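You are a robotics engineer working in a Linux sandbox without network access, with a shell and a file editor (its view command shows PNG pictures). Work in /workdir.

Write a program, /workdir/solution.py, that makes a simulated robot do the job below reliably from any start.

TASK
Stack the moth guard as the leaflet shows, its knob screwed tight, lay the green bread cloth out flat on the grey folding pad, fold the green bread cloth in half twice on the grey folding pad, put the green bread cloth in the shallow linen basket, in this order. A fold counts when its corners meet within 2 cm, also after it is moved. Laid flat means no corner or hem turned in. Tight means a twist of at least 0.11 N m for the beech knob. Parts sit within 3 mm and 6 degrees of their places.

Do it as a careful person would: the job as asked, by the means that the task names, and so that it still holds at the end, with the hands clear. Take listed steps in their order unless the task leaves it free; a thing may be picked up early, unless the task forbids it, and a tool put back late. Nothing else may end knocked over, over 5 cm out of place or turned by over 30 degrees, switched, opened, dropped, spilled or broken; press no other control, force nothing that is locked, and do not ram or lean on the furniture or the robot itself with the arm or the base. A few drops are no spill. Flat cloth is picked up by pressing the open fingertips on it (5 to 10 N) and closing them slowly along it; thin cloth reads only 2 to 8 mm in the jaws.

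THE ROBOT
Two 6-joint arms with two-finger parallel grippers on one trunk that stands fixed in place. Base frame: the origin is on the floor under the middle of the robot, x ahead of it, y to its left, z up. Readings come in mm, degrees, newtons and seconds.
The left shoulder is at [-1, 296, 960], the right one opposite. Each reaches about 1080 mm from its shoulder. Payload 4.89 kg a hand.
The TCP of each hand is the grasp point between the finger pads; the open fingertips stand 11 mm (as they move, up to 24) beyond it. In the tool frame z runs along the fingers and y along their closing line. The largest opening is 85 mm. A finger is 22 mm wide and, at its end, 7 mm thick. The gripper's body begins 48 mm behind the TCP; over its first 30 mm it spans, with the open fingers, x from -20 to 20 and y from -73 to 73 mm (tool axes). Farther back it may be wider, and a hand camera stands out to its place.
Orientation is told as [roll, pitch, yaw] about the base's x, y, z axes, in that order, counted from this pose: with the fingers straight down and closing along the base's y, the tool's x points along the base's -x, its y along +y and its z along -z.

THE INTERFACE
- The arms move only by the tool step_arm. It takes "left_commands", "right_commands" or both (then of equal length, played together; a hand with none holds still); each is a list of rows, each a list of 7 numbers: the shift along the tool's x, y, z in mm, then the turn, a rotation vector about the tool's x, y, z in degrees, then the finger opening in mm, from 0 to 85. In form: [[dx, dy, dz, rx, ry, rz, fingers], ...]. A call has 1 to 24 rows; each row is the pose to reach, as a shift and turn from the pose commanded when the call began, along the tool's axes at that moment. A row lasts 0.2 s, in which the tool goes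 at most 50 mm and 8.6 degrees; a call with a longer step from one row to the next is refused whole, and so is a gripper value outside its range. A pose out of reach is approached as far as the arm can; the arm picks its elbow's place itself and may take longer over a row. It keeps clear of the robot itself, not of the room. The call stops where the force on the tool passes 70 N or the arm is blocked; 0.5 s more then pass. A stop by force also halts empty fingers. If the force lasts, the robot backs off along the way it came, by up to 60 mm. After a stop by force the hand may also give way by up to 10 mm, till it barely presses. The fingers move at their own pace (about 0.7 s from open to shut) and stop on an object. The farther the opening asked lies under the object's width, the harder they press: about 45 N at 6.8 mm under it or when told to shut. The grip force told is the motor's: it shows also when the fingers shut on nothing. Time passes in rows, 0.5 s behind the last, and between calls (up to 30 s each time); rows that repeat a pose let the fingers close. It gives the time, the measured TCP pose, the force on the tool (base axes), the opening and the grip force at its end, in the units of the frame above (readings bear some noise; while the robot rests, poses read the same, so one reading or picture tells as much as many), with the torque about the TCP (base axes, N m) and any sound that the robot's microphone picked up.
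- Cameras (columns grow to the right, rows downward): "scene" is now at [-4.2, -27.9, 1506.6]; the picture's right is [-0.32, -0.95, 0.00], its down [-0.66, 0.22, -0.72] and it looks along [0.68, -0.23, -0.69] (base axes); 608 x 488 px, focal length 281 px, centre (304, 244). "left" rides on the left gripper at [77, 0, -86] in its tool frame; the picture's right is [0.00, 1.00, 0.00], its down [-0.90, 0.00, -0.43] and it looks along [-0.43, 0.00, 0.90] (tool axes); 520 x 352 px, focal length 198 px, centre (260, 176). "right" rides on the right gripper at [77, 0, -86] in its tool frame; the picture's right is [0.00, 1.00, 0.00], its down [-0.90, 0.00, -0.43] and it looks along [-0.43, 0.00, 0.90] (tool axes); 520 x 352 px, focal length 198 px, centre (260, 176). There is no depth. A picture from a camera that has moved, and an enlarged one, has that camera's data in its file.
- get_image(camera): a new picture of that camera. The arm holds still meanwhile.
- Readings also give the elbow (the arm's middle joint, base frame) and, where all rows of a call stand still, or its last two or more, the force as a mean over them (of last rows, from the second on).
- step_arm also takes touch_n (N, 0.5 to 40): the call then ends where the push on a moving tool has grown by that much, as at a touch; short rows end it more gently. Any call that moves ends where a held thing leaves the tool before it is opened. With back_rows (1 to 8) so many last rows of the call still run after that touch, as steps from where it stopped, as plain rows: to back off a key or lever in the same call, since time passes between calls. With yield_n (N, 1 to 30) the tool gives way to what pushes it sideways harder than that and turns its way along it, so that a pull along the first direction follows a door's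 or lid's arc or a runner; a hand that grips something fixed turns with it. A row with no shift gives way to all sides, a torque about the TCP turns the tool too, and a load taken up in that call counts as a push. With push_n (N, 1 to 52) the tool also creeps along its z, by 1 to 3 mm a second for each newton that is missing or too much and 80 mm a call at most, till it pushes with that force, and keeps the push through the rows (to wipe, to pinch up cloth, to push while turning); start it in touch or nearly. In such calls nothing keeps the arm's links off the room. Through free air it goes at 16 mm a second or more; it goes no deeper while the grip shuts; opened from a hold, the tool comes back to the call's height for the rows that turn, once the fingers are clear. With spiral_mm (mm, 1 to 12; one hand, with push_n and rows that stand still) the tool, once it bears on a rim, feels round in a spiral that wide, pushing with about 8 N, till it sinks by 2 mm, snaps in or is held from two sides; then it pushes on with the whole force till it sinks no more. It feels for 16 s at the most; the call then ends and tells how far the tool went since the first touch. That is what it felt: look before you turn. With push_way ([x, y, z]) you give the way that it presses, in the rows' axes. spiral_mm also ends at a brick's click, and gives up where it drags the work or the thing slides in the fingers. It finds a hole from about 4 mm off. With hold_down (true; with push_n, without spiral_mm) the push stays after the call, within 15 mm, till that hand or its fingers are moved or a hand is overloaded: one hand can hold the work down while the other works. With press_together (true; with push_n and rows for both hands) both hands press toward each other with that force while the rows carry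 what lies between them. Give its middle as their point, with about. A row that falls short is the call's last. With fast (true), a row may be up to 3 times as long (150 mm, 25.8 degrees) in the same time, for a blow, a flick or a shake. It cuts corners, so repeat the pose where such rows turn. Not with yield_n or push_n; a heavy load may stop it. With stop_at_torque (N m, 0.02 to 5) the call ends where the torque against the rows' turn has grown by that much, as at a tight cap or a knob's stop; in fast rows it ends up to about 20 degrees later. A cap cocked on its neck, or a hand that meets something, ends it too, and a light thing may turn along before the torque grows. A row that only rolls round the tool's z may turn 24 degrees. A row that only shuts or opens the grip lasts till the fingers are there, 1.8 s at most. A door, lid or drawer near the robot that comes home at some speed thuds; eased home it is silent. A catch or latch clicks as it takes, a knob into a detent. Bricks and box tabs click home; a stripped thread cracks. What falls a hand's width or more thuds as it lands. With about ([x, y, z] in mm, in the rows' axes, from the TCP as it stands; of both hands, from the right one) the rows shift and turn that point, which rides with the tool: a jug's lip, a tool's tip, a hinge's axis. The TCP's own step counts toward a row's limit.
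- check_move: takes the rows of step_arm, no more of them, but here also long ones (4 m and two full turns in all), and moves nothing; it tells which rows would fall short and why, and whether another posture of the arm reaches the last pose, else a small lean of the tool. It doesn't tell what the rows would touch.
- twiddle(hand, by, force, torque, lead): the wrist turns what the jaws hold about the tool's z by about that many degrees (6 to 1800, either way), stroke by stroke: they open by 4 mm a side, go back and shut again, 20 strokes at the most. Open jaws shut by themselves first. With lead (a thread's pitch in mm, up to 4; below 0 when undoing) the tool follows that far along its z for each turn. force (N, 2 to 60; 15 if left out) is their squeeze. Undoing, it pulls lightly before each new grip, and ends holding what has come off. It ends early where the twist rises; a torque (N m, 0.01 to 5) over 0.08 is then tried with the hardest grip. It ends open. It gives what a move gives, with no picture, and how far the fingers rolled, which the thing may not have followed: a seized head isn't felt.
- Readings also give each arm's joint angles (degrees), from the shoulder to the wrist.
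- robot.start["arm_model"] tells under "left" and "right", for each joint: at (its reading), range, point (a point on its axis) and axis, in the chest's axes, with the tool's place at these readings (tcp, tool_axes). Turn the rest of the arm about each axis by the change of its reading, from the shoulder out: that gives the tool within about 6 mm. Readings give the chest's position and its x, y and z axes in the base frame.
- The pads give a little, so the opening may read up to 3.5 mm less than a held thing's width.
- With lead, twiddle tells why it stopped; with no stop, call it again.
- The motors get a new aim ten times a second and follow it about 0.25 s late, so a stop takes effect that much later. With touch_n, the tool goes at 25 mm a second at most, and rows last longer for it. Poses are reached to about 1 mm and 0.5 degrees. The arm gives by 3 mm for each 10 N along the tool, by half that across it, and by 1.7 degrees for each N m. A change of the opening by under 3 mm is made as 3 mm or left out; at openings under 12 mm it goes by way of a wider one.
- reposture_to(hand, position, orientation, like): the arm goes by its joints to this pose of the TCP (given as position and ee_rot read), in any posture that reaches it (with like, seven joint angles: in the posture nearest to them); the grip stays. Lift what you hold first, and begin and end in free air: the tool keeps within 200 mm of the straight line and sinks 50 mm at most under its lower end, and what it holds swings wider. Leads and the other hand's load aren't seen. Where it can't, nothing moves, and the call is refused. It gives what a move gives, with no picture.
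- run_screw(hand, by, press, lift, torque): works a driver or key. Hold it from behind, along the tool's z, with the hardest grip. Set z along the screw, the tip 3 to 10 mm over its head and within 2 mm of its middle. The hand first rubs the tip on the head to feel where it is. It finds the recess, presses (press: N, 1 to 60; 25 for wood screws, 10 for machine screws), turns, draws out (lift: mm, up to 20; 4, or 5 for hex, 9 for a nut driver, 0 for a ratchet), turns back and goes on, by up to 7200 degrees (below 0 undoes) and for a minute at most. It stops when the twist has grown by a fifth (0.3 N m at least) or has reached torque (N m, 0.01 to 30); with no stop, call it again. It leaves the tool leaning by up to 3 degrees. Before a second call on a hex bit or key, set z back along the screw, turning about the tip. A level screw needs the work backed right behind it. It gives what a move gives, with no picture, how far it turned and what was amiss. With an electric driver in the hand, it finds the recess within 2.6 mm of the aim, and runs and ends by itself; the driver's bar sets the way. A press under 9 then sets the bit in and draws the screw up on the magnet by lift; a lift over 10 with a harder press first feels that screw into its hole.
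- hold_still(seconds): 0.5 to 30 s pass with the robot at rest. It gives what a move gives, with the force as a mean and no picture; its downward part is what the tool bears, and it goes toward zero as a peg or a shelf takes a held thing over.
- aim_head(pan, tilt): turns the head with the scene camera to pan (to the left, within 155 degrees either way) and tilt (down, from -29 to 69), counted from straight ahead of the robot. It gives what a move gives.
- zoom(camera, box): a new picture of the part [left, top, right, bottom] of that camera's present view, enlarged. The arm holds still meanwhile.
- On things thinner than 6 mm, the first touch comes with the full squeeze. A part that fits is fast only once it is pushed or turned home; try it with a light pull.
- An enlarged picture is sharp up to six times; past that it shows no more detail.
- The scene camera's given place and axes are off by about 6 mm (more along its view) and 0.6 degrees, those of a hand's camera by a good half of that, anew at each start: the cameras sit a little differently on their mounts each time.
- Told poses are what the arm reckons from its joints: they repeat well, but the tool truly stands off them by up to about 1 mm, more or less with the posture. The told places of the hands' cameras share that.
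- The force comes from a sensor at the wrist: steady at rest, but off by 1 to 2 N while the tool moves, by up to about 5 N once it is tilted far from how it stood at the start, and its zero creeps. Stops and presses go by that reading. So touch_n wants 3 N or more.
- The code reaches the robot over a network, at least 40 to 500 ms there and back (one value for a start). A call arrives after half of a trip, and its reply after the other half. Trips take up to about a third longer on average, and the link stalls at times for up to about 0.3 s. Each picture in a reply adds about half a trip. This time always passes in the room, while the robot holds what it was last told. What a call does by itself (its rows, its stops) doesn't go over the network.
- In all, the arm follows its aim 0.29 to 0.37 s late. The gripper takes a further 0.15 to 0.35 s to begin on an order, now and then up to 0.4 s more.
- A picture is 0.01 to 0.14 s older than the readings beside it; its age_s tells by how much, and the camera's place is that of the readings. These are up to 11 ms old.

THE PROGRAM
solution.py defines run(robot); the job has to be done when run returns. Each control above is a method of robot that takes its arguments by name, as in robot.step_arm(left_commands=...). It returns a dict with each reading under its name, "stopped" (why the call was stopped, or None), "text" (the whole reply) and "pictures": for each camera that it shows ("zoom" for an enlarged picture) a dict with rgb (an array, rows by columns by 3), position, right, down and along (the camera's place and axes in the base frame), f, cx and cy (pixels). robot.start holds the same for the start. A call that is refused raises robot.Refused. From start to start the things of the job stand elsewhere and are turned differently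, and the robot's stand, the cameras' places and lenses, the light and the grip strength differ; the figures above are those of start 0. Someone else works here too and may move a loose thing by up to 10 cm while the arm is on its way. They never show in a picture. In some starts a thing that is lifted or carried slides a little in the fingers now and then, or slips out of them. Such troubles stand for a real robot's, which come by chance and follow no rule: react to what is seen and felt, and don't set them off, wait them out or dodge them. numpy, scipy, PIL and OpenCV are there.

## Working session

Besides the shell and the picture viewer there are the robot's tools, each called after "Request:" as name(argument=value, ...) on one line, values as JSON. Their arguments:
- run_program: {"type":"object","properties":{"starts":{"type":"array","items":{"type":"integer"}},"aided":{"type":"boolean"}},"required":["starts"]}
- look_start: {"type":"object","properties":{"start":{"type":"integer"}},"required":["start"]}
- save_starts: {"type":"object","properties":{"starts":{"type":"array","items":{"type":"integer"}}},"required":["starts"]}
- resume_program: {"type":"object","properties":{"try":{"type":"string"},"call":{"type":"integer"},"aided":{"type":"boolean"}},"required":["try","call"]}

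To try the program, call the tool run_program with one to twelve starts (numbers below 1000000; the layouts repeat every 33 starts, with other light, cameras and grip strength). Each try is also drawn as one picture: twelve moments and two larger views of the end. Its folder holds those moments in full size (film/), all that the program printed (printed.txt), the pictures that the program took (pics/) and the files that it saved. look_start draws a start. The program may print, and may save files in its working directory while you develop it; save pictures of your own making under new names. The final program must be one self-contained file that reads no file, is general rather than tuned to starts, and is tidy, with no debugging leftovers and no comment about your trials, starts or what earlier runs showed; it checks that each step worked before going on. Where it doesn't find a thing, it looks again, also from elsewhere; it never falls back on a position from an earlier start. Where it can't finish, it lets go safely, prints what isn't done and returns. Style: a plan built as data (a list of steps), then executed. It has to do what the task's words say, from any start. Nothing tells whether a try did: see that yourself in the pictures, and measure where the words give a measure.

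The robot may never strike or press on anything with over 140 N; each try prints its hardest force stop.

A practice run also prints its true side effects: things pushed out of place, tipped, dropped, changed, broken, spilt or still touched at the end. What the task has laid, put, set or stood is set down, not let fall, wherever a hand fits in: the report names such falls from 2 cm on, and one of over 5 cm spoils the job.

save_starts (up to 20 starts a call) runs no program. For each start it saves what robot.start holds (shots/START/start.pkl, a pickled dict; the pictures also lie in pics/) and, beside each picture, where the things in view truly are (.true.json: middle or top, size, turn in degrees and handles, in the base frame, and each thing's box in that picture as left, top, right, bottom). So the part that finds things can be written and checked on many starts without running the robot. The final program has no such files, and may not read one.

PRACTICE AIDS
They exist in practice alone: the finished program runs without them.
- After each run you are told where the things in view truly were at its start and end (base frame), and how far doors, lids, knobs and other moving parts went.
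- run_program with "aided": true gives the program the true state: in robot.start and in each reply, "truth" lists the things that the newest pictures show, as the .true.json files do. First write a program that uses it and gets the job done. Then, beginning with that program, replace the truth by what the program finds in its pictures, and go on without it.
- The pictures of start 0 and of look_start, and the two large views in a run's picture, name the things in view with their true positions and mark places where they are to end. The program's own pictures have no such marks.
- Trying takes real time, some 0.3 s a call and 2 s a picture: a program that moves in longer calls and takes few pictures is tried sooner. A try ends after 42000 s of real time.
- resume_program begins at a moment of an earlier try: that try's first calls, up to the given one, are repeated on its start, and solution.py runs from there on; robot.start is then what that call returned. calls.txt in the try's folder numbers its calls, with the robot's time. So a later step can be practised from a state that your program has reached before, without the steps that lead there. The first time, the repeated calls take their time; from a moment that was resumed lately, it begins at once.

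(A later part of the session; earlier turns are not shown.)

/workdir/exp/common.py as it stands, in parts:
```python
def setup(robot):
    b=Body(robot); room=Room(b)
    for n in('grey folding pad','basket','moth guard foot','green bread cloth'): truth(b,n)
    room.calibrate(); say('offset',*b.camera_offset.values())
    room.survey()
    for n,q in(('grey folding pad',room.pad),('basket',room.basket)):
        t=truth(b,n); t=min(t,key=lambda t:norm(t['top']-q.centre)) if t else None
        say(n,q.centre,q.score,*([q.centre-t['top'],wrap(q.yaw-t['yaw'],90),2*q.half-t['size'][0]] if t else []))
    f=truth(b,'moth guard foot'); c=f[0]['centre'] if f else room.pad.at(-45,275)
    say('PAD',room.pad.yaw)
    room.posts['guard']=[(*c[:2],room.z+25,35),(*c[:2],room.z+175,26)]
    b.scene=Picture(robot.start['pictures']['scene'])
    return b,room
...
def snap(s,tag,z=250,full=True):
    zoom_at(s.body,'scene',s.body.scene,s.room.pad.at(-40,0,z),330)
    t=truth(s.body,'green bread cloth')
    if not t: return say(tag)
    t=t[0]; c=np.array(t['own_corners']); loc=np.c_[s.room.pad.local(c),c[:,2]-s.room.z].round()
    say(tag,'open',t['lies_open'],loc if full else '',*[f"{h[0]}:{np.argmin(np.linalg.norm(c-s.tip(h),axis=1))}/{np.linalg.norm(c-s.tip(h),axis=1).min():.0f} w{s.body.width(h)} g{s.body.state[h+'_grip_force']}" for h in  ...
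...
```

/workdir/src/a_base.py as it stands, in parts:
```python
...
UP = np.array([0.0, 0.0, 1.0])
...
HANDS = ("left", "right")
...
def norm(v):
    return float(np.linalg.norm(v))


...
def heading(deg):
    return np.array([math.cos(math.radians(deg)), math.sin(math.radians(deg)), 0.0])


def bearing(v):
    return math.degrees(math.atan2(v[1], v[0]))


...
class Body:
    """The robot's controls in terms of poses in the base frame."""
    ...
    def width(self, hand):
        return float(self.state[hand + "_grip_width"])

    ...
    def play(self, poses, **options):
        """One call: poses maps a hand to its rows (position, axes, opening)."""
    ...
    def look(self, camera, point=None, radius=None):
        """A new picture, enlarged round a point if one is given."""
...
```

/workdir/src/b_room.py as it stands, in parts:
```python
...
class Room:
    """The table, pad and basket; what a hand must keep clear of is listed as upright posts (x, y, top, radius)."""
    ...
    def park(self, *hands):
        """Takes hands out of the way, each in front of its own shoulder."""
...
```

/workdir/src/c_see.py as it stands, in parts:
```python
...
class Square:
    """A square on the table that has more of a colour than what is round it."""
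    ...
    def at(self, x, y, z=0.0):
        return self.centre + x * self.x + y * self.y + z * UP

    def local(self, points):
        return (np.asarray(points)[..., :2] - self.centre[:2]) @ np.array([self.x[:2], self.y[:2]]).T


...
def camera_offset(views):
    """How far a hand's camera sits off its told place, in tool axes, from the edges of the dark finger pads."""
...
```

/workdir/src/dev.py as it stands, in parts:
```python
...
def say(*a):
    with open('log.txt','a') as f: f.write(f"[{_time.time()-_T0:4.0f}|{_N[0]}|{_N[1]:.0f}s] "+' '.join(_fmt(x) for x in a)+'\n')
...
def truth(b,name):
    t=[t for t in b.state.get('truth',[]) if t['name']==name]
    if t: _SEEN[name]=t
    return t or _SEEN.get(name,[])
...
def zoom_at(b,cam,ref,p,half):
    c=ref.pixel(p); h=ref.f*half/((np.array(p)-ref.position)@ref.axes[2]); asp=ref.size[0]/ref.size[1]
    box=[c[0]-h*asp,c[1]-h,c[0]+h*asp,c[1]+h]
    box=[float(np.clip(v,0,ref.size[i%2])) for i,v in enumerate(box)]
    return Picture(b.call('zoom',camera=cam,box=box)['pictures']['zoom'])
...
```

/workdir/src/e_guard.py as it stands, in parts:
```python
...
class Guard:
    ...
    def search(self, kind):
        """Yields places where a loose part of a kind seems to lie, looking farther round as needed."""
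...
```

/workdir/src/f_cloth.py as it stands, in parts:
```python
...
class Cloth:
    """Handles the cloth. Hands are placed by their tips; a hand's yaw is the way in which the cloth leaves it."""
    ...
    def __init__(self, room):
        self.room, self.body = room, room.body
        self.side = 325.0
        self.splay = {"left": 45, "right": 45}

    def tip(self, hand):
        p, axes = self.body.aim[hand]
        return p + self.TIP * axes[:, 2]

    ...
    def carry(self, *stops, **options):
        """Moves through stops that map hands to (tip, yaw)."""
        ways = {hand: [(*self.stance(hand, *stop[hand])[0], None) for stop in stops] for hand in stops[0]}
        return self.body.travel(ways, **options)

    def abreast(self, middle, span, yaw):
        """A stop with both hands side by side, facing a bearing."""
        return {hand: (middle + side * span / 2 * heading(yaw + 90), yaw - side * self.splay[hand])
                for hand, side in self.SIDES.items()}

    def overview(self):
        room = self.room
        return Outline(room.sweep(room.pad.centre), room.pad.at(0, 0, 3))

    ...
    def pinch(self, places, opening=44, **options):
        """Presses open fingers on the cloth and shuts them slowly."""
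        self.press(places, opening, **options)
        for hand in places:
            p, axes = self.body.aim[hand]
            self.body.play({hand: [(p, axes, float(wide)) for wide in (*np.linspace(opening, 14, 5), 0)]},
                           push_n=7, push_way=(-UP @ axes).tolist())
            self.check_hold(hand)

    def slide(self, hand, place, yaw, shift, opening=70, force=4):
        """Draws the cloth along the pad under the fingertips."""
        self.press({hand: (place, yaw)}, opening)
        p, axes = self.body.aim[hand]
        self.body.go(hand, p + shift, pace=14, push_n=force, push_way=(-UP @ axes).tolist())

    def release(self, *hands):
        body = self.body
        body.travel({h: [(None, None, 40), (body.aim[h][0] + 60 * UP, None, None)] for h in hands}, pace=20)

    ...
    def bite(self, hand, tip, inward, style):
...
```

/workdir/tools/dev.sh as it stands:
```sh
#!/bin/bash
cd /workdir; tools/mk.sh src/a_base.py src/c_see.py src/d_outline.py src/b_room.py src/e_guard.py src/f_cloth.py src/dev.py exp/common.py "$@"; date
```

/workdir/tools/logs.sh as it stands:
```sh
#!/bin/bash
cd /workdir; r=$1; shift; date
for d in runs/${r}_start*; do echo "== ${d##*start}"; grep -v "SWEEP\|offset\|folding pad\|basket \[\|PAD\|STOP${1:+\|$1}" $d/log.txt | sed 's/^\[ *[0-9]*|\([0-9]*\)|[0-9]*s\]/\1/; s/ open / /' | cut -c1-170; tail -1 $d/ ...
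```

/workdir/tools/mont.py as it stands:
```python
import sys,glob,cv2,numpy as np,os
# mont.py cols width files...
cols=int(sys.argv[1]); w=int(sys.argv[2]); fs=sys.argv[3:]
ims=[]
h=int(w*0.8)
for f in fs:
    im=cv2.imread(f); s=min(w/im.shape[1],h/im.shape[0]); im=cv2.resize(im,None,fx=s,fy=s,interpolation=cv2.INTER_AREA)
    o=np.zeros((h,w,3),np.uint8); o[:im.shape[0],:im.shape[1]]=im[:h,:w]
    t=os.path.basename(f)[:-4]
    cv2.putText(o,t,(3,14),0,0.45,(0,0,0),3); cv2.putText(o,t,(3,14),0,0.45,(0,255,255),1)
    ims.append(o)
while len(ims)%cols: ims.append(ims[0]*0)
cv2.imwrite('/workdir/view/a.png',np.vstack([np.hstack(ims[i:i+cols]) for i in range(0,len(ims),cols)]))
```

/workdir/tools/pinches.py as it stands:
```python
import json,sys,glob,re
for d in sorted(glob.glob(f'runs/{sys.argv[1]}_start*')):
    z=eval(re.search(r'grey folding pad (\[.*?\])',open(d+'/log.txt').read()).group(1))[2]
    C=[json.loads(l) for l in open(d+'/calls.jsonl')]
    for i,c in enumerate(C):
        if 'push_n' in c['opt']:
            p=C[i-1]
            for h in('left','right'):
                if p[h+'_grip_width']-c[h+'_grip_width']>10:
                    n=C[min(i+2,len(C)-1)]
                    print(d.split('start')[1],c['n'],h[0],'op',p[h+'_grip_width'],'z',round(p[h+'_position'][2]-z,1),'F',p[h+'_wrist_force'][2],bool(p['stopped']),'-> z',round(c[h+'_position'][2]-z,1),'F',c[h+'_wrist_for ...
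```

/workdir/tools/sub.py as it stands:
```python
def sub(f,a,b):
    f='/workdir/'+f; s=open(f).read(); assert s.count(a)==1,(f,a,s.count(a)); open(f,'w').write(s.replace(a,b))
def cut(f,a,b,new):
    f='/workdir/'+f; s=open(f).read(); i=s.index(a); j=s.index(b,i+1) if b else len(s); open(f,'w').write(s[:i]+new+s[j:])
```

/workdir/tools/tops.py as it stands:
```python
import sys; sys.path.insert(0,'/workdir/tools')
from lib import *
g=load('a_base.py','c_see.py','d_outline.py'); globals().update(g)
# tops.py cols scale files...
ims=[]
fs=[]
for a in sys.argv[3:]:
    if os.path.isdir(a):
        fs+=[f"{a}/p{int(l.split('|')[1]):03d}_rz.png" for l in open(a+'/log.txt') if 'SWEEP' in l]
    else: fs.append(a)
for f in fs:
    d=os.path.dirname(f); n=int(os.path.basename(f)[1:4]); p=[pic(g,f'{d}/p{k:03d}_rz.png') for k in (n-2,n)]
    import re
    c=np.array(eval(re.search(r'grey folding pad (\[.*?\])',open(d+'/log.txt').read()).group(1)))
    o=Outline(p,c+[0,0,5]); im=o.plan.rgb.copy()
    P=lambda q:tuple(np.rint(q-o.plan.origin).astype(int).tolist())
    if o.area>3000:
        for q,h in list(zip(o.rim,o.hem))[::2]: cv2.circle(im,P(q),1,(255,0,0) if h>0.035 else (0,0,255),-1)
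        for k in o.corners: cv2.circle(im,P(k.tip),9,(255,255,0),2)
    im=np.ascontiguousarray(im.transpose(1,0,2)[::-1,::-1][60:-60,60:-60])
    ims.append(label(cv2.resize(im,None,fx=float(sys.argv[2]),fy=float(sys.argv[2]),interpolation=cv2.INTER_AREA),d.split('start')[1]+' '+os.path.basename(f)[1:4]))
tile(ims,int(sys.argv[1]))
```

```bash
cd /workdir && tools/logs.sh 019 'laid\|took'; python3 tools/tops.py 8 0.42 runs/019_start*
```

```text
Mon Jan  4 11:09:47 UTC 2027
== 0
21 STYLE ('side', 36, 6) fresh
52 stretch 461 0.19  l:1/42 w1.6 g44.8 r:3/4 w2.0 g44.9
63 pinched 0.44  l:1/42 w1.6 g45.0 r:2/23 w2.8 g10.3
66 stretch 256 0.16  l:1/42 w1.6 g44.3 r:2/29 w2.8 g10.5
72 hung 0.15 [[-416,855,104],[-431,842,308],[-418,803,6],[-385,754,-98]]
[ 846|76|152s
== 11
22 STYLE ('side', 36, 6) fresh
53 stretch 461 0.22  l:1/25 w1.9 g24.3 r:3/24 w1.6 g24.1
64 pinched 0.48  l:1/26 w1.9 g23.8 r:2/8 w8.0 g7.6
65 MISS stopped in row 4 (right hand): the held thing left the tool;
66 end 0.45 [[-199,-85,2],[-155,179,115],[-174,-74,4],[153,-150,13]] l:1/26 w1.9 g23.8 r:2/113 w0.0 g19.0
73 STYLE ('along', 32, 10) fresh
128 stretch 461 0.21  l:3/30 w1.6 g22.9 r:1/32 w1.9 g23.5
139 pinched 0.50  l:3/31 w1.6 g23.7 r:0/31 w2.4 g23.2
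142 stretch 288 0.12  l:3/31 w1.6 g24.1 r:2/32 w1.9 g22.9
148 hung 0.59 [[-31,15,5],[17,-158,10],[-243,-164,-106],[-266,98,-107]]
160 END 0.78 [[73,35,3],[114,-142,10],[-246,-154,6],[-257,97,-1]]
[1741|160|319s
== 12
21 STYLE ('side', 36, 6) fresh
58 stretch 461 0.20  l:1/19 w1.9 g30.1 r:3/40 w2.4 g6.5
68 MISS the cloth has slipped from the jaws
69 end 0.54 [[-130,-76,0],[-169,193,0],[-175,-138,0],[178,-128,4]] l:1/23 w1.9 g29.7 r:2/25 w0.0 g24.0
75 STYLE ('side', 36, 6) 
81 pinched 0.54  l:1/20 w2.9 g29.5 r:2/16 w5.3 g6.0
84 stretch 289 0.17  l:1/29 w2.4 g29.9 r:2/30 w1.9 g29.4
90 hung 0.70 [[11,180,0],[-238,177,-108],[-243,-165,-110],[7,-182,10]]
102 END 0.98 [[112,179,0],[-250,175,2],[-251,-173,0],[110,-180,14]]
102 FOLD ('along', 32, 10)
106 MISS the cloth has slipped from the jaws
107 end 0.96 [[103,185,0],[-252,179,2],[-251,-173,2],[111,-176,12]] l:1/32 w0.0 g24.5
113 STYLE ('square', 36, 6) 
119 pinched 0.92  l:1/28 w9.6 g28.6 r:2/24 w4.1 g3.2
122 stretch 330 0.09  l:1/30 w2.4 g6.4 r:2/19 w1.9 g29.8
128 hung 0.70 [[-9,202,0],[-245,182,-130],[-241,-171,-110],[4,-156,14]]
140 END 0.99 [[106,189,0],[-254,175,2],[-246,-178,-2],[114,-169,14]]
140 FOLD ('side', 36, 6)
145 MISS the cloth has slipped from the jaws
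146 end 0.98 [[103,192,0],[-251,159,-2],[-252,-158,0],[109,-167,14]] l:1/16 w1.7 g30.1 r:2/21 w0.0 g24.4
[1332|152|305s
== 13
21 STYLE ('along', 32, 10) fresh
52 stretch 461 0.19  l:0/31 w2.0 g34.4 r:2/25 w2.8 g8.3
62 MISS the cloth has slipped from the jaws
63 end 0.43 [[-174,191,33],[-131,-93,1],[178,-169,1],[-140,-124,7]] l:0/30 w2.0 g35.3 r:1/14 w0.0 g28.6
69 STYLE ('along', 32, 10) fresh
100 stretch 461 0.17  l:2/23 w2.4 g34.2 r:0/19 w1.5 g34.7
110 MISS the cloth has slipped from the jaws
111 end 0.50 [[162,-177,5],[-157,-117,3],[-170,187,29],[-143,-80,2]] l:2/23 w2.4 g34.4 r:1/25 w0.0 g28.1
117 STYLE ('along', 32, 10) fresh
148 stretch 461 0.12  l:2/26 w2.0 g34.5 r:0/29 w1.5 g35.2
158 MISS the cloth has slipped from the jaws
159 end 0.49 [[175,-180,4],[-134,-132,2],[-177,195,24],[-115,-94,1]] l:2/27 w2.0 g35.0 r:1/24 w0.0 g28.3
[1712|165|336s
== 27
26 STYLE ('across', 40, 8) fresh
34 MISS stopped in row 4 (right hand): the held thing left the tool;
35 end 0.24 [[94,19,4],[22,-67,2],[-108,-32,2],[-23,73,39]] r:3/121 w0.0 g21.7
41 STYLE ('side', 36, 6) fresh
80 stretch 461 0.21  l:1/47 w1.8 g30.0 r:3/16 w2.1 g29.3
90 MISS the cloth has slipped from the jaws
91 end 0.47 [[-149,-137,2],[-181,193,51],[-189,-96,2],[162,-158,10]] l:1/48 w1.8 g30.1 r:0/35 w0.0 g23.9
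97 STYLE ('along', 32, 10) fresh
128 stretch 461 0.21  l:1/41 w1.8 g3.0 r:3/23 w1.8 g29.2
138 MISS the cloth has slipped from the jaws
139 end 0.47 [[-161,-114,2],[-179,181,45],[-197,-106,2],[162,-155,5]] l:1/41 w1.8 g2.4 r:0/18 w0.0 g24.6
[1495|145|309s
== 28
22 STYLE ('across', 40, 8) fresh
137 stretch 378 0.15  l:0/29 w2.4 g43.2 r:1/43 w2.9 g9.8
149 pinched 0.27  l:0/30 w2.4 g42.6 r:2/36 w5.3 g5.8
152 stretch 276 0.19  l:0/29 w2.4 g43.1 r:2/66 w1.5 g42.8
158 hung 0.53 [[-241,242,-739],[-383,-8,-739],[-136,-213,-739],[-106,54,-739]]
[1991|162|343s
== 3
21 STYLE ('square', 36, 6) fresh
52 stretch 461 0.17  l:1/49 w1.2 g40.5 r:3/46 w1.9 g7.8
62 MISS the cloth has slipped from the jaws
63 end 0.50 [[-157,-103,1],[-180,189,53],[-178,-133,1],[166,-127,1]] l:1/49 w1.2 g41.0 r:0/29 w0.0 g32.8
69 STYLE ('side', 36, 6) fresh
84 SHORT right hand out of reach, appro row 2 (row 2: joint 3 at its end (1 is at the shoulder); short by 10.0 mm and 0.0 degrees)
107 stretch 461 0.13  l:0/26 w1.9 g40.8 r:2/27 w1.6 g40.7
118 pinched 0.53  l:0/25 w1.9 g40.7 r:1/19 w1.9 g40.3
121 stretch 270 0.18  l:0/25 w1.9 g41.2 r:1/25 w1.9 g41.2
127 hung 0.67 [[-253,176,-118],[-241,-170,-116],[5,-183,1],[-52,123,1]]
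139 END 0.95 [[-250,183,-3],[-248,-170,2],[116,-175,1],[42,125,1]]
139 FOLD ('square', 36, 6)
144 MISS the cloth has slipped from the jaws
145 end 0.93 [[-243,175,1],[-248,-169,1],[116,-173,1],[40,127,1]] l:0/20 w0.0 g33.0
[1493|151|297s
== 35
22 STYLE ('along', 32, 10) fresh
59 stretch 461 0.24  l:1/16 w2.0 g23.3 r:3/22 w2.0 g8.1
70 pinched 0.35  l:1/17 w2.0 g23.6 r:0/41 w3.7 g3.9
73 stretch 261 0.14  l:1/17 w2.0 g22.9 r:0/35 w2.4 g22.5
79 hung 0.51 [[-242,-156,-125],[-255,81,-136],[-37,-7,2],[-1,-163,7]]
91 END 0.75 [[-258,-128,-10],[-262,88,5],[90,15,3],[102,-143,7]]
91 STYLE ('side', 36, 6) 
98 pinched 0.71  l:1/30 w2.4 g23.7 r:0/23 w2.0 g22.7
101 stretch 268 0.14  l:1/31 w2.4 g22.8 r:0/27 w2.0 g22.3
107 hung 0.70 [[-238,-166,-105],[-284,127,-106],[1,208,3],[17,-157,6]]
119 END 0.97 [[-252,-171,-3],[-257,180,-22],[98,200,3],[108,-164,6]]
119 FOLD ('along', 32, 10)
123 MISS the cloth has slipped from the jaws
124 end 0.94 [[-250,-170,-10],[-260,163,-23],[81,211,3],[109,-153,6]] l:1/36 w0.0 g16.9
130 STYLE ('across', 40, 8) 
137 pinched 0.92  l:1/45 w2.7 g3.5 r:0/16 w1.7 g23.3
140 stretch 331 0.12  l:1/58 w2.7 g3.9 r:0/28 w1.4 g22.9
146 hung 0.54 [[-239,-129,-163],[-241,226,-159],[-48,229,16],[-37,-131,1]]
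158 END 0.98 [[-245,-161,-15],[-250,191,-11],[105,197,1],[109,-167,1]]
158 FOLD ('square', 36, 6)
163 MISS the cloth has slipped from the jaws
164 end 0.95 [[-245,-162,-15],[-245,190,2],[85,214,2],[109,-151,1]] l:1/25 w0.0 g18.5
[1573|170|367s
```

View /workdir/view/a.png

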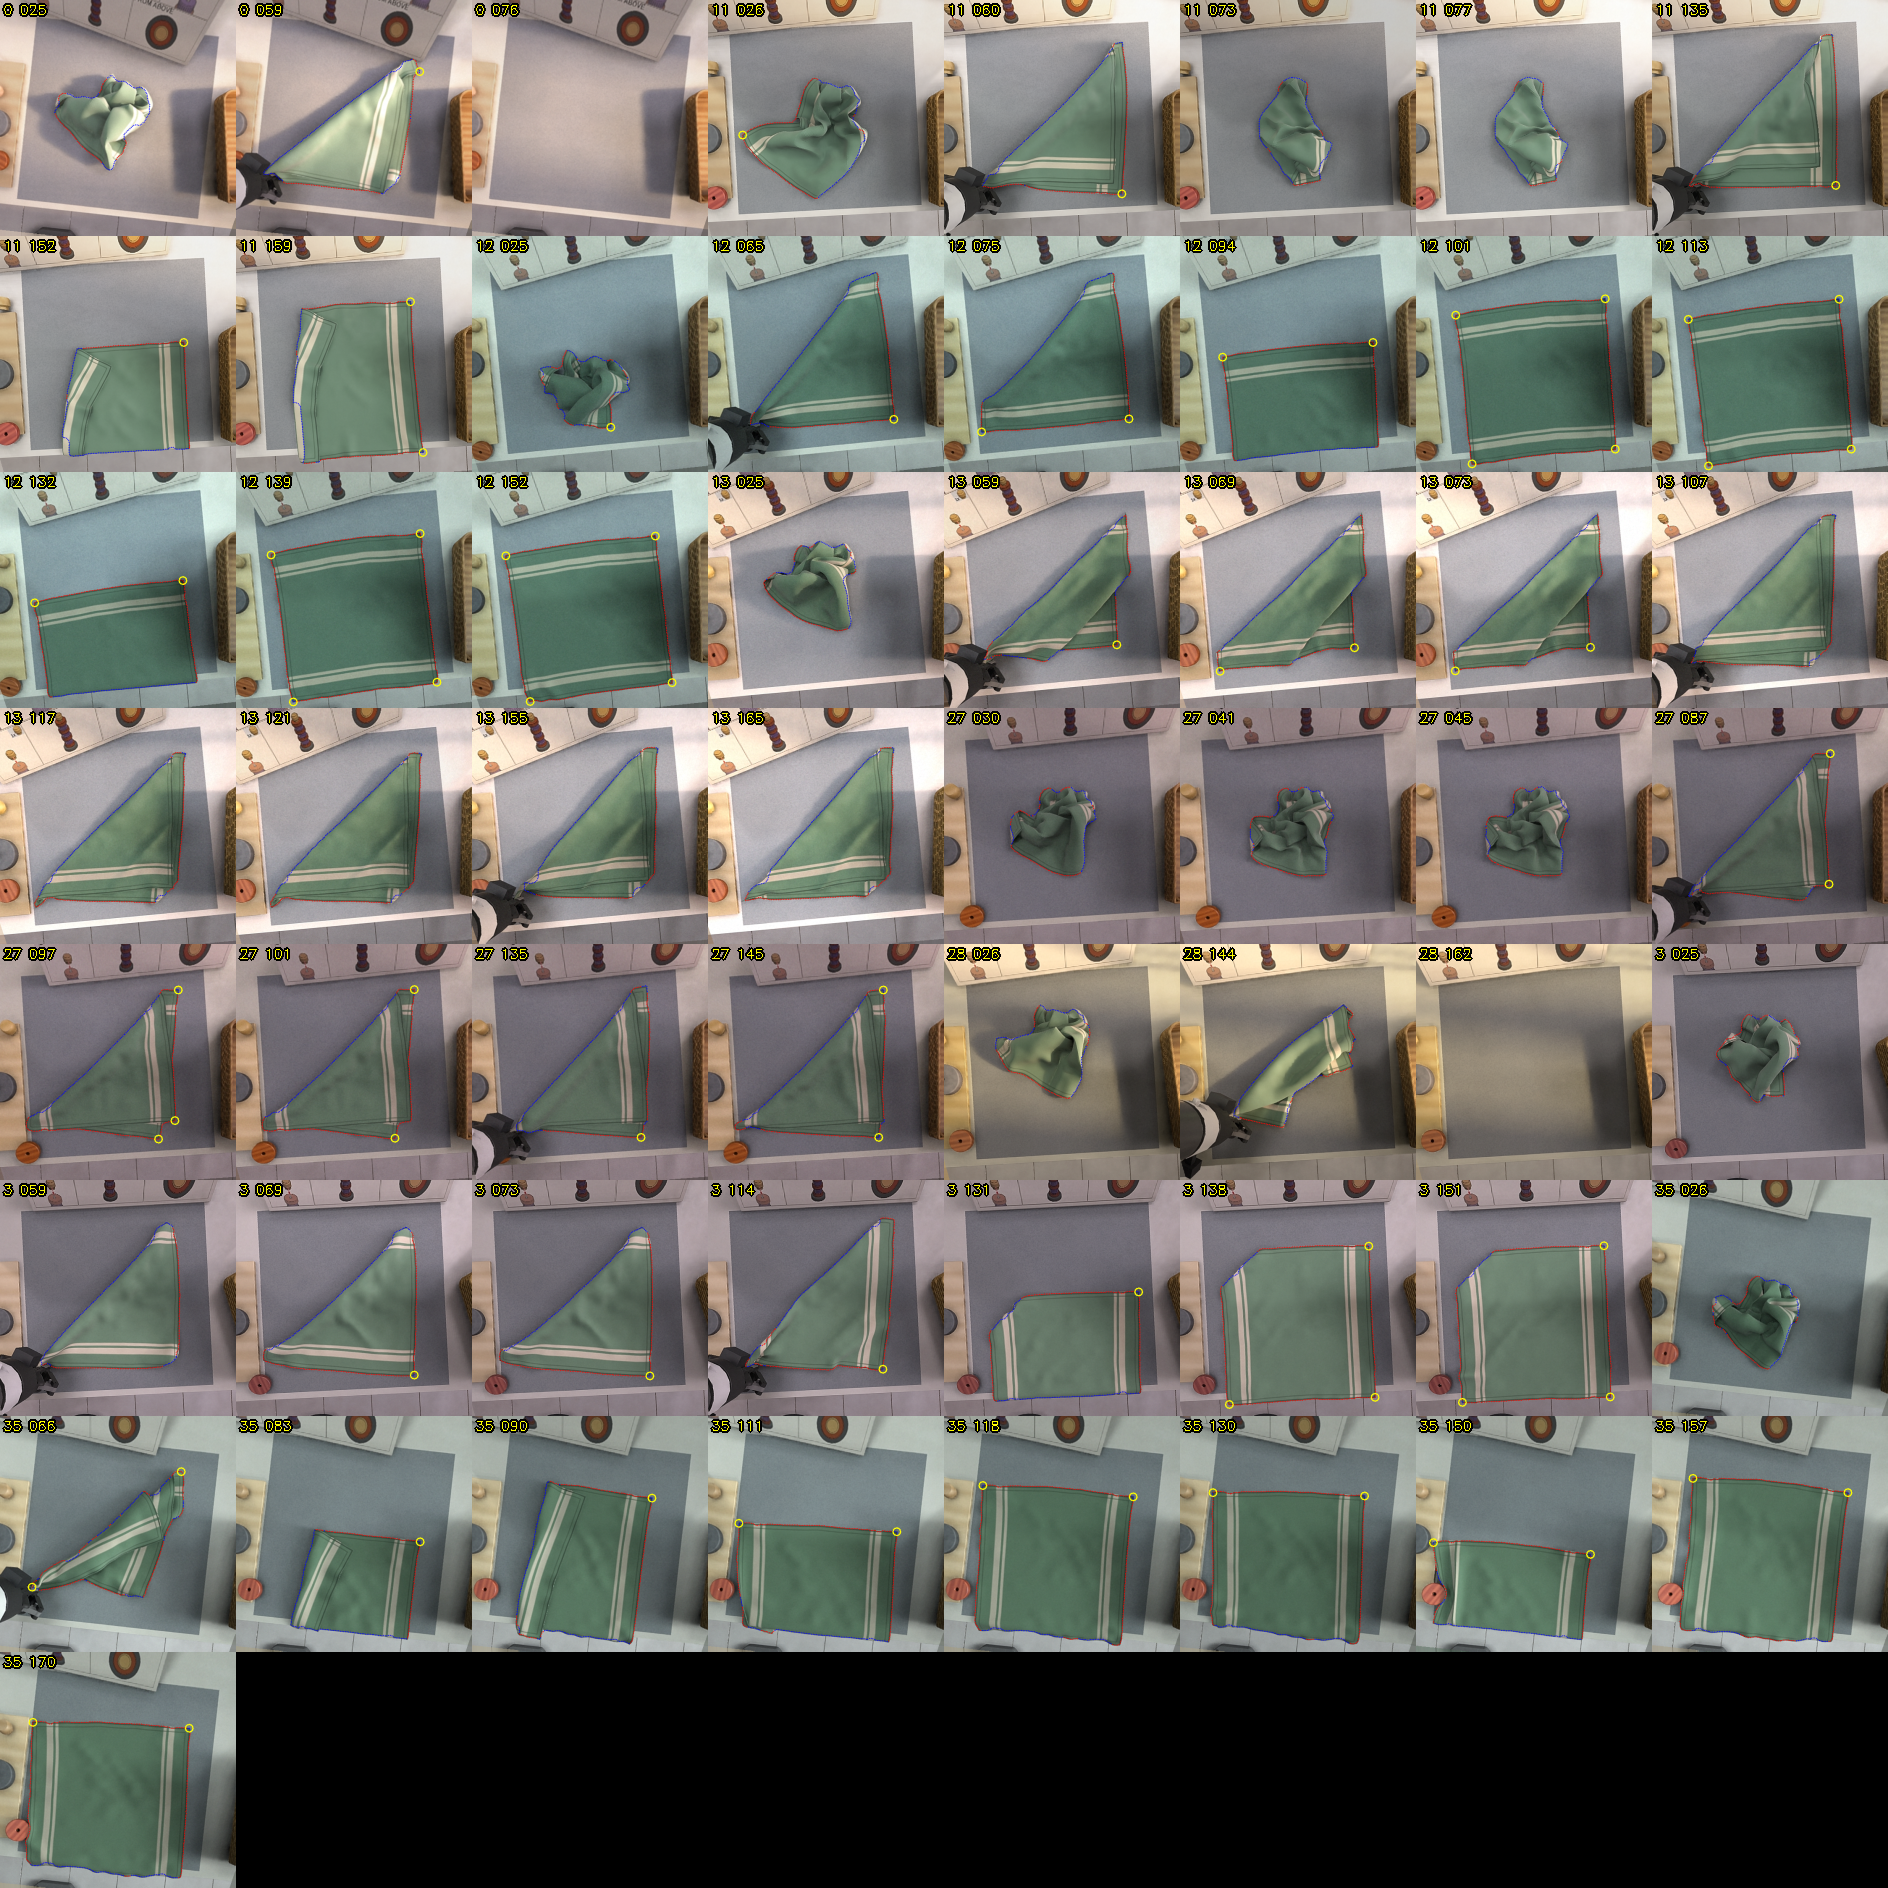

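```bash
cd /workdir && python3 tools/pinches.py 019 | cut -d' ' -f1-9,11-22; python3 tools/mont.py 4 420 runs/019_start0/p{066,069,072}_sz.png runs/019_start11/p142_sz.png runs/019_start28/p{152,155,158}_sz.png runs/019_start12/p090_sz.png; grep took runs/019_start28/log.txt
```

```text
0 28 r op 56.0 z 34.1 F 1.0 -> z 32.2 F 5.3 w 6.0 g 27.8 dt 3.5 rot
0 62 r op 36.4 z 25.5 F 2.0 -> z 26.8 F 7.5 w 2.8 g 10.3 dt 3.4 rot
11 29 r op 56.0 z 22.6 F 2.5 -> z 26.6 F 4.6 w 4.5 g 24.0 dt 3.4 rot
11 63 r op 36.0 z 25.8 F 2.0 -> z 27.0 F 6.8 w 8.0 g 7.6 dt 7.2 rot
11 80 r op 56.3 z 34.8 F 1.9 -> z 36.0 F 5.7 w 3.5 g 23.9 dt 3.0 rot
11 138 r op 32.3 z 25.3 F 2.0 -> z 25.9 F 7.3 w 2.4 g 23.2 dt 4.0 rot
12 28 r op 56.4 z 31.4 F 1.2 -> z 30.2 F 4.6 w 4.1 g 29.5 dt 2.4 rot
12 68 r op 35.5 z 24.8 F 1.7 -> z 25.6 F 6.2 w 0.0 g 24.0 dt 3.1 rot
12 79 l op 36.5 z 24.2 F 0.3 -> z 25.1 F 7.3 w 2.4 g 29.4 dt 4.2 rot
12 80 r op 36.5 z 24.8 F 0.6 -> z 25.8 F 8.7 w 5.3 g 6.0 dt 7.3 rot
12 106 l op 31.7 z 24.8 F 1.0 -> z 24.9 F 8.3 w 0.0 g 24.5 dt 3.6 rot
12 117 l op 36.5 z 24.0 F 1.1 -> z 25.2 F 6.4 w 9.6 g 28.7 dt 3.1 rot
12 118 r op 35.5 z 24.7 F 0.8 -> z 25.7 F 6.8 w 4.1 g 3.2 dt 7.5 rot
12 144 l op 35.5 z 24.6 F 0.3 -> z 25.0 F 8.1 w 1.7 g 29.7 dt 4.0 rot
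12 145 r op 36.0 z 25.1 F 0.8 -> z 25.3 F 7.4 w 0.0 g 24.4 dt 2.9 rot
13 28 r op 56.4 z 35.7 F 0.4 -> z 35.6 F 6.3 w 12.0 g 29.9 dt 3.0 rot
13 62 r op 32.1 z 26.1 F 0.9 -> z 26.1 F 6.4 w 0.0 g 28.6 dt 3.8 rot
13 76 r op 56.4 z 22.9 F 1.1 -> z 27.2 F 4.4 w 3.6 g 34.9 dt 2.9 rot
13 110 r op 32.1 z 27.1 F 1.5 -> z 27.3 F 6.8 w 0.0 g 28.1 dt 3.6 rot
13 124 r op 56.4 z 22.1 F 1.4 -> z 26.6 F 4.2 w 3.2 g 9.5 dt 5.7 rot
13 158 r op 32.1 z 27.3 F 1.3 -> z 27.4 F 6.4 w 0.0 g 28.3 dt 2.8 rot
27 33 r op 56.3 z 26.6 F 0.9 -> z 28.8 F 5.7 w 6.6 g 6.6 dt 5.9 rot
27 48 r op 56.3 z 33.8 F 0.6 -> z 30.7 F 5.1 w 2.8 g 13.3 dt 5.8 rot
27 90 r op 36.8 z 25.5 F 1.7 -> z 26.4 F 8.1 w 0.0 g 23.9 dt 4.1 rot
27 104 r op 56.3 z 22.0 F 2.1 -> z 26.3 F 4.2 w 3.8 g 7.7 dt 5.9 rot
27 138 r op 31.5 z 26.1 F 1.6 -> z 26.4 F 6.6 w 0.0 g 24.6 dt 3.2 rot
28 29 r op 56.3 z 31.3 F 0.3 -> z 28.6 F 4.4 w 4.4 g 26.7 dt 3.5 rot
28 148 r op 40.5 z 25.2 F 1.4 -> z 26.8 F 6.8 w 5.3 g 5.8 dt 7.6 rot
3 28 r op 56.4 z 29.1 F 0.5 -> z 30.8 F 5.4 w 6.8 g 28.5 dt 4.2 rot
3 62 r op 36.4 z 35.2 F -0.5 -> z 26.3 F 6.3 w 0.0 g 32.8 dt 3.0 rot
3 76 r op 56.4 z 22.4 F 2.1 -> z 26.5 F 6.4 w 2.4 g 13.5 dt 5.8 rot
3 117 r op 36.0 z 24.9 F 1.6 -> z 25.9 F 6.4 w 1.9 g 40.3 dt 3.2 rot
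3 144 l op 36.4 z 24.0 F 0.6 -> z 24.6 F 7.9 w 0.0 g 33.0 dt 3.0 rot
35 29 r op 56.1 z 24.5 F 0.7 -> z 27.6 F 6.2 w 7.1 g 8.9 dt 5.8 rot
35 69 r op 32.0 z 25.0 F 1.8 -> z 25.8 F 6.9 w 3.7 g 3.9 dt 8.0 rot
35 96 l op 36.0 z 24.7 F -0.3 -> z 25.4 F 5.9 w 2.4 g 22.6 dt 3.7 rot
35 97 r op 36.0 z 24.9 F 0.2 -> z 25.7 F 15.4 w 2.0 g 22.7 dt 3.6 rot
35 123 l op 32.3 z 24.6 F 0.5 -> z 24.7 F 6.4 w 0.0 g 16.9 dt 3.0 rot
35 135 l op 40.5 z 23.9 F -0.6 -> z 24.9 F 7.2 w 2.7 g 4.6 dt 7.2 rot
35 136 r op 40.5 z 24.1 F 0.2 -> z 26.0 F 3.1 w 1.7 g 23.3 dt 3.5 rot
35 163 l op 36.0 z 24.7 F -0.3 -> z 24.9 F 6.6 w 0.0 g 18.5 dt 3.2 rot
[ 457|44|88s] took 133 open 0.13  l:3/19 w3.5 g11.1 r:2/125 w4.4 g25.3
[1037|90|178s] took 308 open 0.12  l:3/19 w3.5 g10.9 r:1/60 w1.5 g42.0
[1265|108|214s] took 313 open 0.11  l:0/30 w2.4 g42.7 r:1/38 w1.5 g41.6
[1630|134|272s] took 307 open 0.09  l:0/30 w2.4 g42.6 r:1/71 w2.9 g9.2
```

View /workdir/view/a.png

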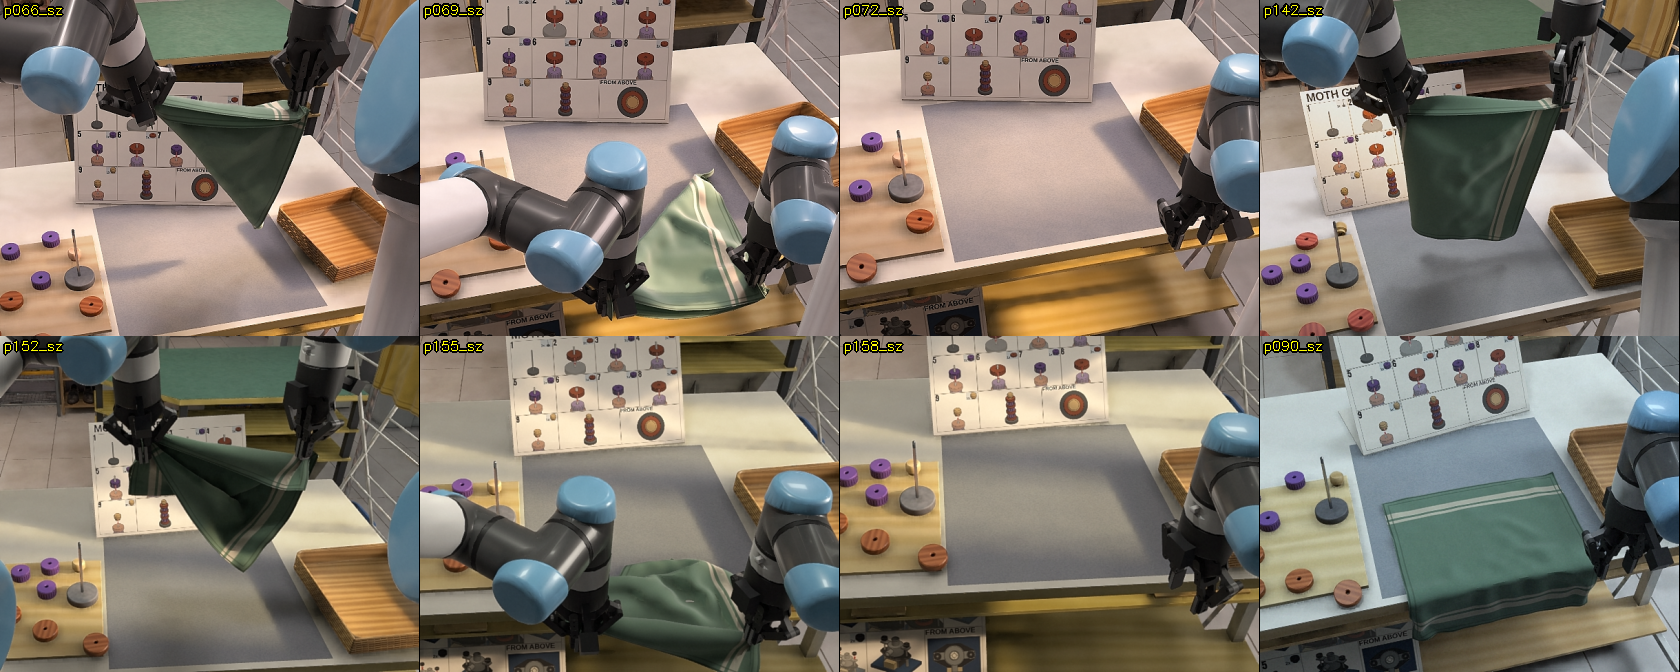

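```bash
cd /workdir
cat > tools/res.sh <<'E'
#!/bin/bash
# res.sh rundir exp/X.py : dev build with the room of an earlier try
cd /workdir; python3 - $1 <<'P' > exp/_room.py
import sys,re
L=open(f'runs/{sys.argv[1]}/log.txt').read()
g=lambda p:re.search(p,L).group(1)
print("_R=dict(off=[%s],pad=%s,yaw=%s,basket=%s)"%(g(r'offset (.*)').replace(' ',','),g(r'grey folding pad (\[.*?\])'),g(r'PAD (\S+)'),g(r'basket (\[.*?\])')))
print('''def setup(robot):
    b=Body(robot); room=Room(b); b.camera_offset=dict(zip(HANDS,np.array(_R['off'],float)))
    def sq(c,yaw,half):
        q=Square.__new__(Square); q.centre=np.array(c,float); q.yaw=yaw; q.half=half; q.x,q.y=heading(yaw),heading(yaw+90); return q
    room.pad=pad=sq(_R['pad'],_R['yaw'],220); room.z=pad.centre[2]; room.basket=sq(_R['basket'],0,130)
    say('offset',*b.camera_offset.values()); say('grey folding pad',pad.centre); say('PAD',pad.yaw); say('basket',room.basket.centre)
    f=truth(b,'moth guard foot'); c=f[0]['centre'] if f else room.pad.at(-45,275)
    room.posts['guard']=[(*c[:2],room.z+25,35),(*c[:2],room.z+175,26)]
    b.scene=b.look('scene')
    for h in HANDS:
        if b.width(h)<12: b.opening[h]=0
    return b,room''')
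P
tools/dev.sh exp/_room.py "${@:2}"
E
chmod +x tools/res.sh
python3 - <<'E'
import sys; sys.path.insert(0,'tools')
from sub import *
f='src/f_cloth.py'
sub(f,"self.side = 325.0","self.side = 358.0")
sub(f,'''            self.body.play({hand: [(p, axes, float(wide)) for wide in (*np.linspace(opening, 14, 5), 0)]},
                           push_n=7, push_way=(-UP @ axes).tolist())''','''            self.body.play({hand: [(p, axes, opening), (p, axes, 0)]}, push_n=8, push_way=(-UP @ axes).tolist())''')
E
cat > exp/f1.py <<'E'
def tc(C):
    pad=C.room.pad; c=np.array(truth(C.body,'green bread cloth')[0]['own_corners']); c[:,2]=pad.centre[2]
    return c
def near(C,tag):
    for h in HANDS: zoom_at(C.body,'scene',C.body.scene,C.tip(h),160); C.body.look(h,C.tip(h),60)
    snap(C,tag,50)
def run(robot):
    b,room=setup(robot); C=Cloth(room); pad=room.pad
    C.slide('right',pad.at(80,0),pad.yaw,40*pad.x); snap(C,'slid',0)
    c=tc(C); idx=[np.argmax(c@heading(pad.yaw+a)) for a in (135,-135,45,-45)]; NL,NR,FL,FR=c[idx]
    yaw=bearing(NL-NR+FL-FR)-90; e=heading(yaw)
    C.pinch({'left':C.bite('left',NL,yaw-45,('square',36,-3)),'right':C.bite('right',NR,yaw+45,('side',36,-3))},36)
    near(C,'pinched')
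    span=norm(C.tip('left')-C.tip('right'))
    far=(FL+FR)/2; far=far-e*(pad.local(far)[0]+25)
    C.carry(C.abreast(far-335*e+70*UP,span-15,yaw),C.abreast(far-230*e+170*UP,span-15,yaw),pace=20); near(C,'dragged')
    c=tc(C); far=c[idx[2:]].mean(0); yaw=bearing(c[idx[2]]-c[idx[3]])-90; e=heading(yaw)
    C.carry(*(C.abreast(far-x*e+z*UP,span-15,yaw) for x,z in((140,140),(75,90),(30,35),(15,12))),pace=16); near(C,'down')
    C.release(*HANDS); snap(C,'released',0)
    room.park('left'); C.overview(); snap(C,'FOLD1',0)
E
tools/res.sh 019_start12 exp/f1.py
```

```text
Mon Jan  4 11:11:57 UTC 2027
```

Request:
resume_program(try="019_start12", call=102, aided=true)

```text
start 12: the program ran to its end; ended at 239 s after 37 calls; force stops 0; side effects: none; picture: runs/020_start12/film.png
truly, at the start (base frame, mm): moth guard foot middle [800.0, 90.0, 821.0], turned 15.0 degrees; cedar ring middle [627.0, 226.0, 758.0], turned -84.0 degrees; lavender capsule middle [785.0, 207.0, 762.0], turned -174.0 degrees; cedar ring middle [634.0, 146.0, 758.0], turned -84.0 degrees; lavender capsule middle [860.0, 249.0, 762.0], turned -84.0 degrees; cedar ring middle [706.0, 234.0, 758.0], turned -84.0 degrees; lavender capsule middle [897.0, 163.0, 762.0], turned -91.0 degrees; cedar ring middle [597.0, 65.0, 755.0], turned -109.0 degrees; beech knob middle [887.0, 79.0, 763.0], turned 101.0 degrees; green bread cloth middle [745.0, -182.0, 772.0], its own corners [[836.0, -133.0, 749.0], [761.0, -247.0, 744.0], [649.0, -241.0, 744.0], [786.0, -118.0, 767.0]], 20% lying open; grey folding pad top [826.0, -188.0, 743.0], turned -84.0 degrees; basket top [805.0, -564.0, 748.0], turned -88.0 degrees; moth guard board middle [751.0, 157.0, 747.0], turned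 -84.0 degrees; shallow linen basket middle [805.0, -564.0, 767.0], turned -88.0 degrees
truly, at the end (base frame, mm): moth guard foot middle [800.0, 90.0, 821.0], turned 15.0 degrees; cedar ring middle [627.0, 226.0, 758.0], turned -84.0 degrees; lavender capsule middle [785.0, 207.0, 762.0], turned -174.0 degrees; cedar ring middle [634.0, 146.0, 758.0], turned -84.0 degrees; lavender capsule middle [860.0, 249.0, 762.0], turned -84.0 degrees; cedar ring middle [706.0, 234.0, 758.0], turned -84.0 degrees; lavender capsule middle [897.0, 163.0, 762.0], turned -91.0 degrees; cedar ring middle [597.0, 65.0, 755.0], turned -109.0 degrees; beech knob middle [887.0, 79.0, 763.0], turned 101.0 degrees; green bread cloth middle [726.0, -196.0, 747.0], its own corners [[787.0, -13.0, 744.0], [759.0, -24.0, 748.0], [773.0, -364.0, 746.0], [801.0, -373.0, 755.0]], 44% lying open; grey folding pad top [826.0, -188.0, 743.0], turned -84.0 degrees; basket top [805.0, -564.0, 748.0], turned -88.0 degrees; moth guard leaflet middle [1127.0, -154.0, 876.0], turned -74.0 degrees
```

```bash
cd /workdir && tools/logs.sh 020; ls runs/020_start12/*.png | tr '\n' ' ' | sed 's/runs.020_start12.//g'; python3 tools/mont.py 5 380 $(ls runs/020_start12/p*.png | sed -n '2,16p') $(ls runs/020_start12/p*.png | sed -n '17,20p')
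```

```text
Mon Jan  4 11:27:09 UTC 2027
== 12
5 slid 0.98 [[156,176,0],[-206,186,2],[-222,-162,0],[138,-181,14]]
15 pinched 0.94 [[141,182,0],[-191,178,0],[-214,-144,0],[128,-179,12]] l:1/10 w2.4 g30.0 r:2/8 w2.4 g29.9
21 dragged 0.64 [[-22,177,0],[-248,177,162],[-268,-136,160],[-53,-182,12]] l:1/12 w2.4 g30.1 r:2/9 w2.4 g30.5
27 down 0.44 [[-22,177,0],[-39,159,8],[-71,-151,8],[-46,-182,12]] l:1/12 w2.4 g29.9 r:2/7 w2.4 g29.6
29 released 0.44 [[-22,177,0],[-51,169,4],[-73,-170,2],[-46,-182,12]]
35 FOLD1 0.44 [[-22,177,0],[-51,169,4],[-73,-170,2],[-46,-182,12]]
[ 860|35|239s
film.png p001_s.png p005_sz.png p011_sz.png p012_lz.png p013_sz.png p014_rz.png p015_sz.png p017_sz.png p018_lz.png p019_sz.png p020_rz.png p021_sz.png p023_sz.png p024_lz.png p025_sz.png p026_rz.png p027_sz.png p029_sz.png p032_rz.png p034_rz.png p035_sz.png 
```

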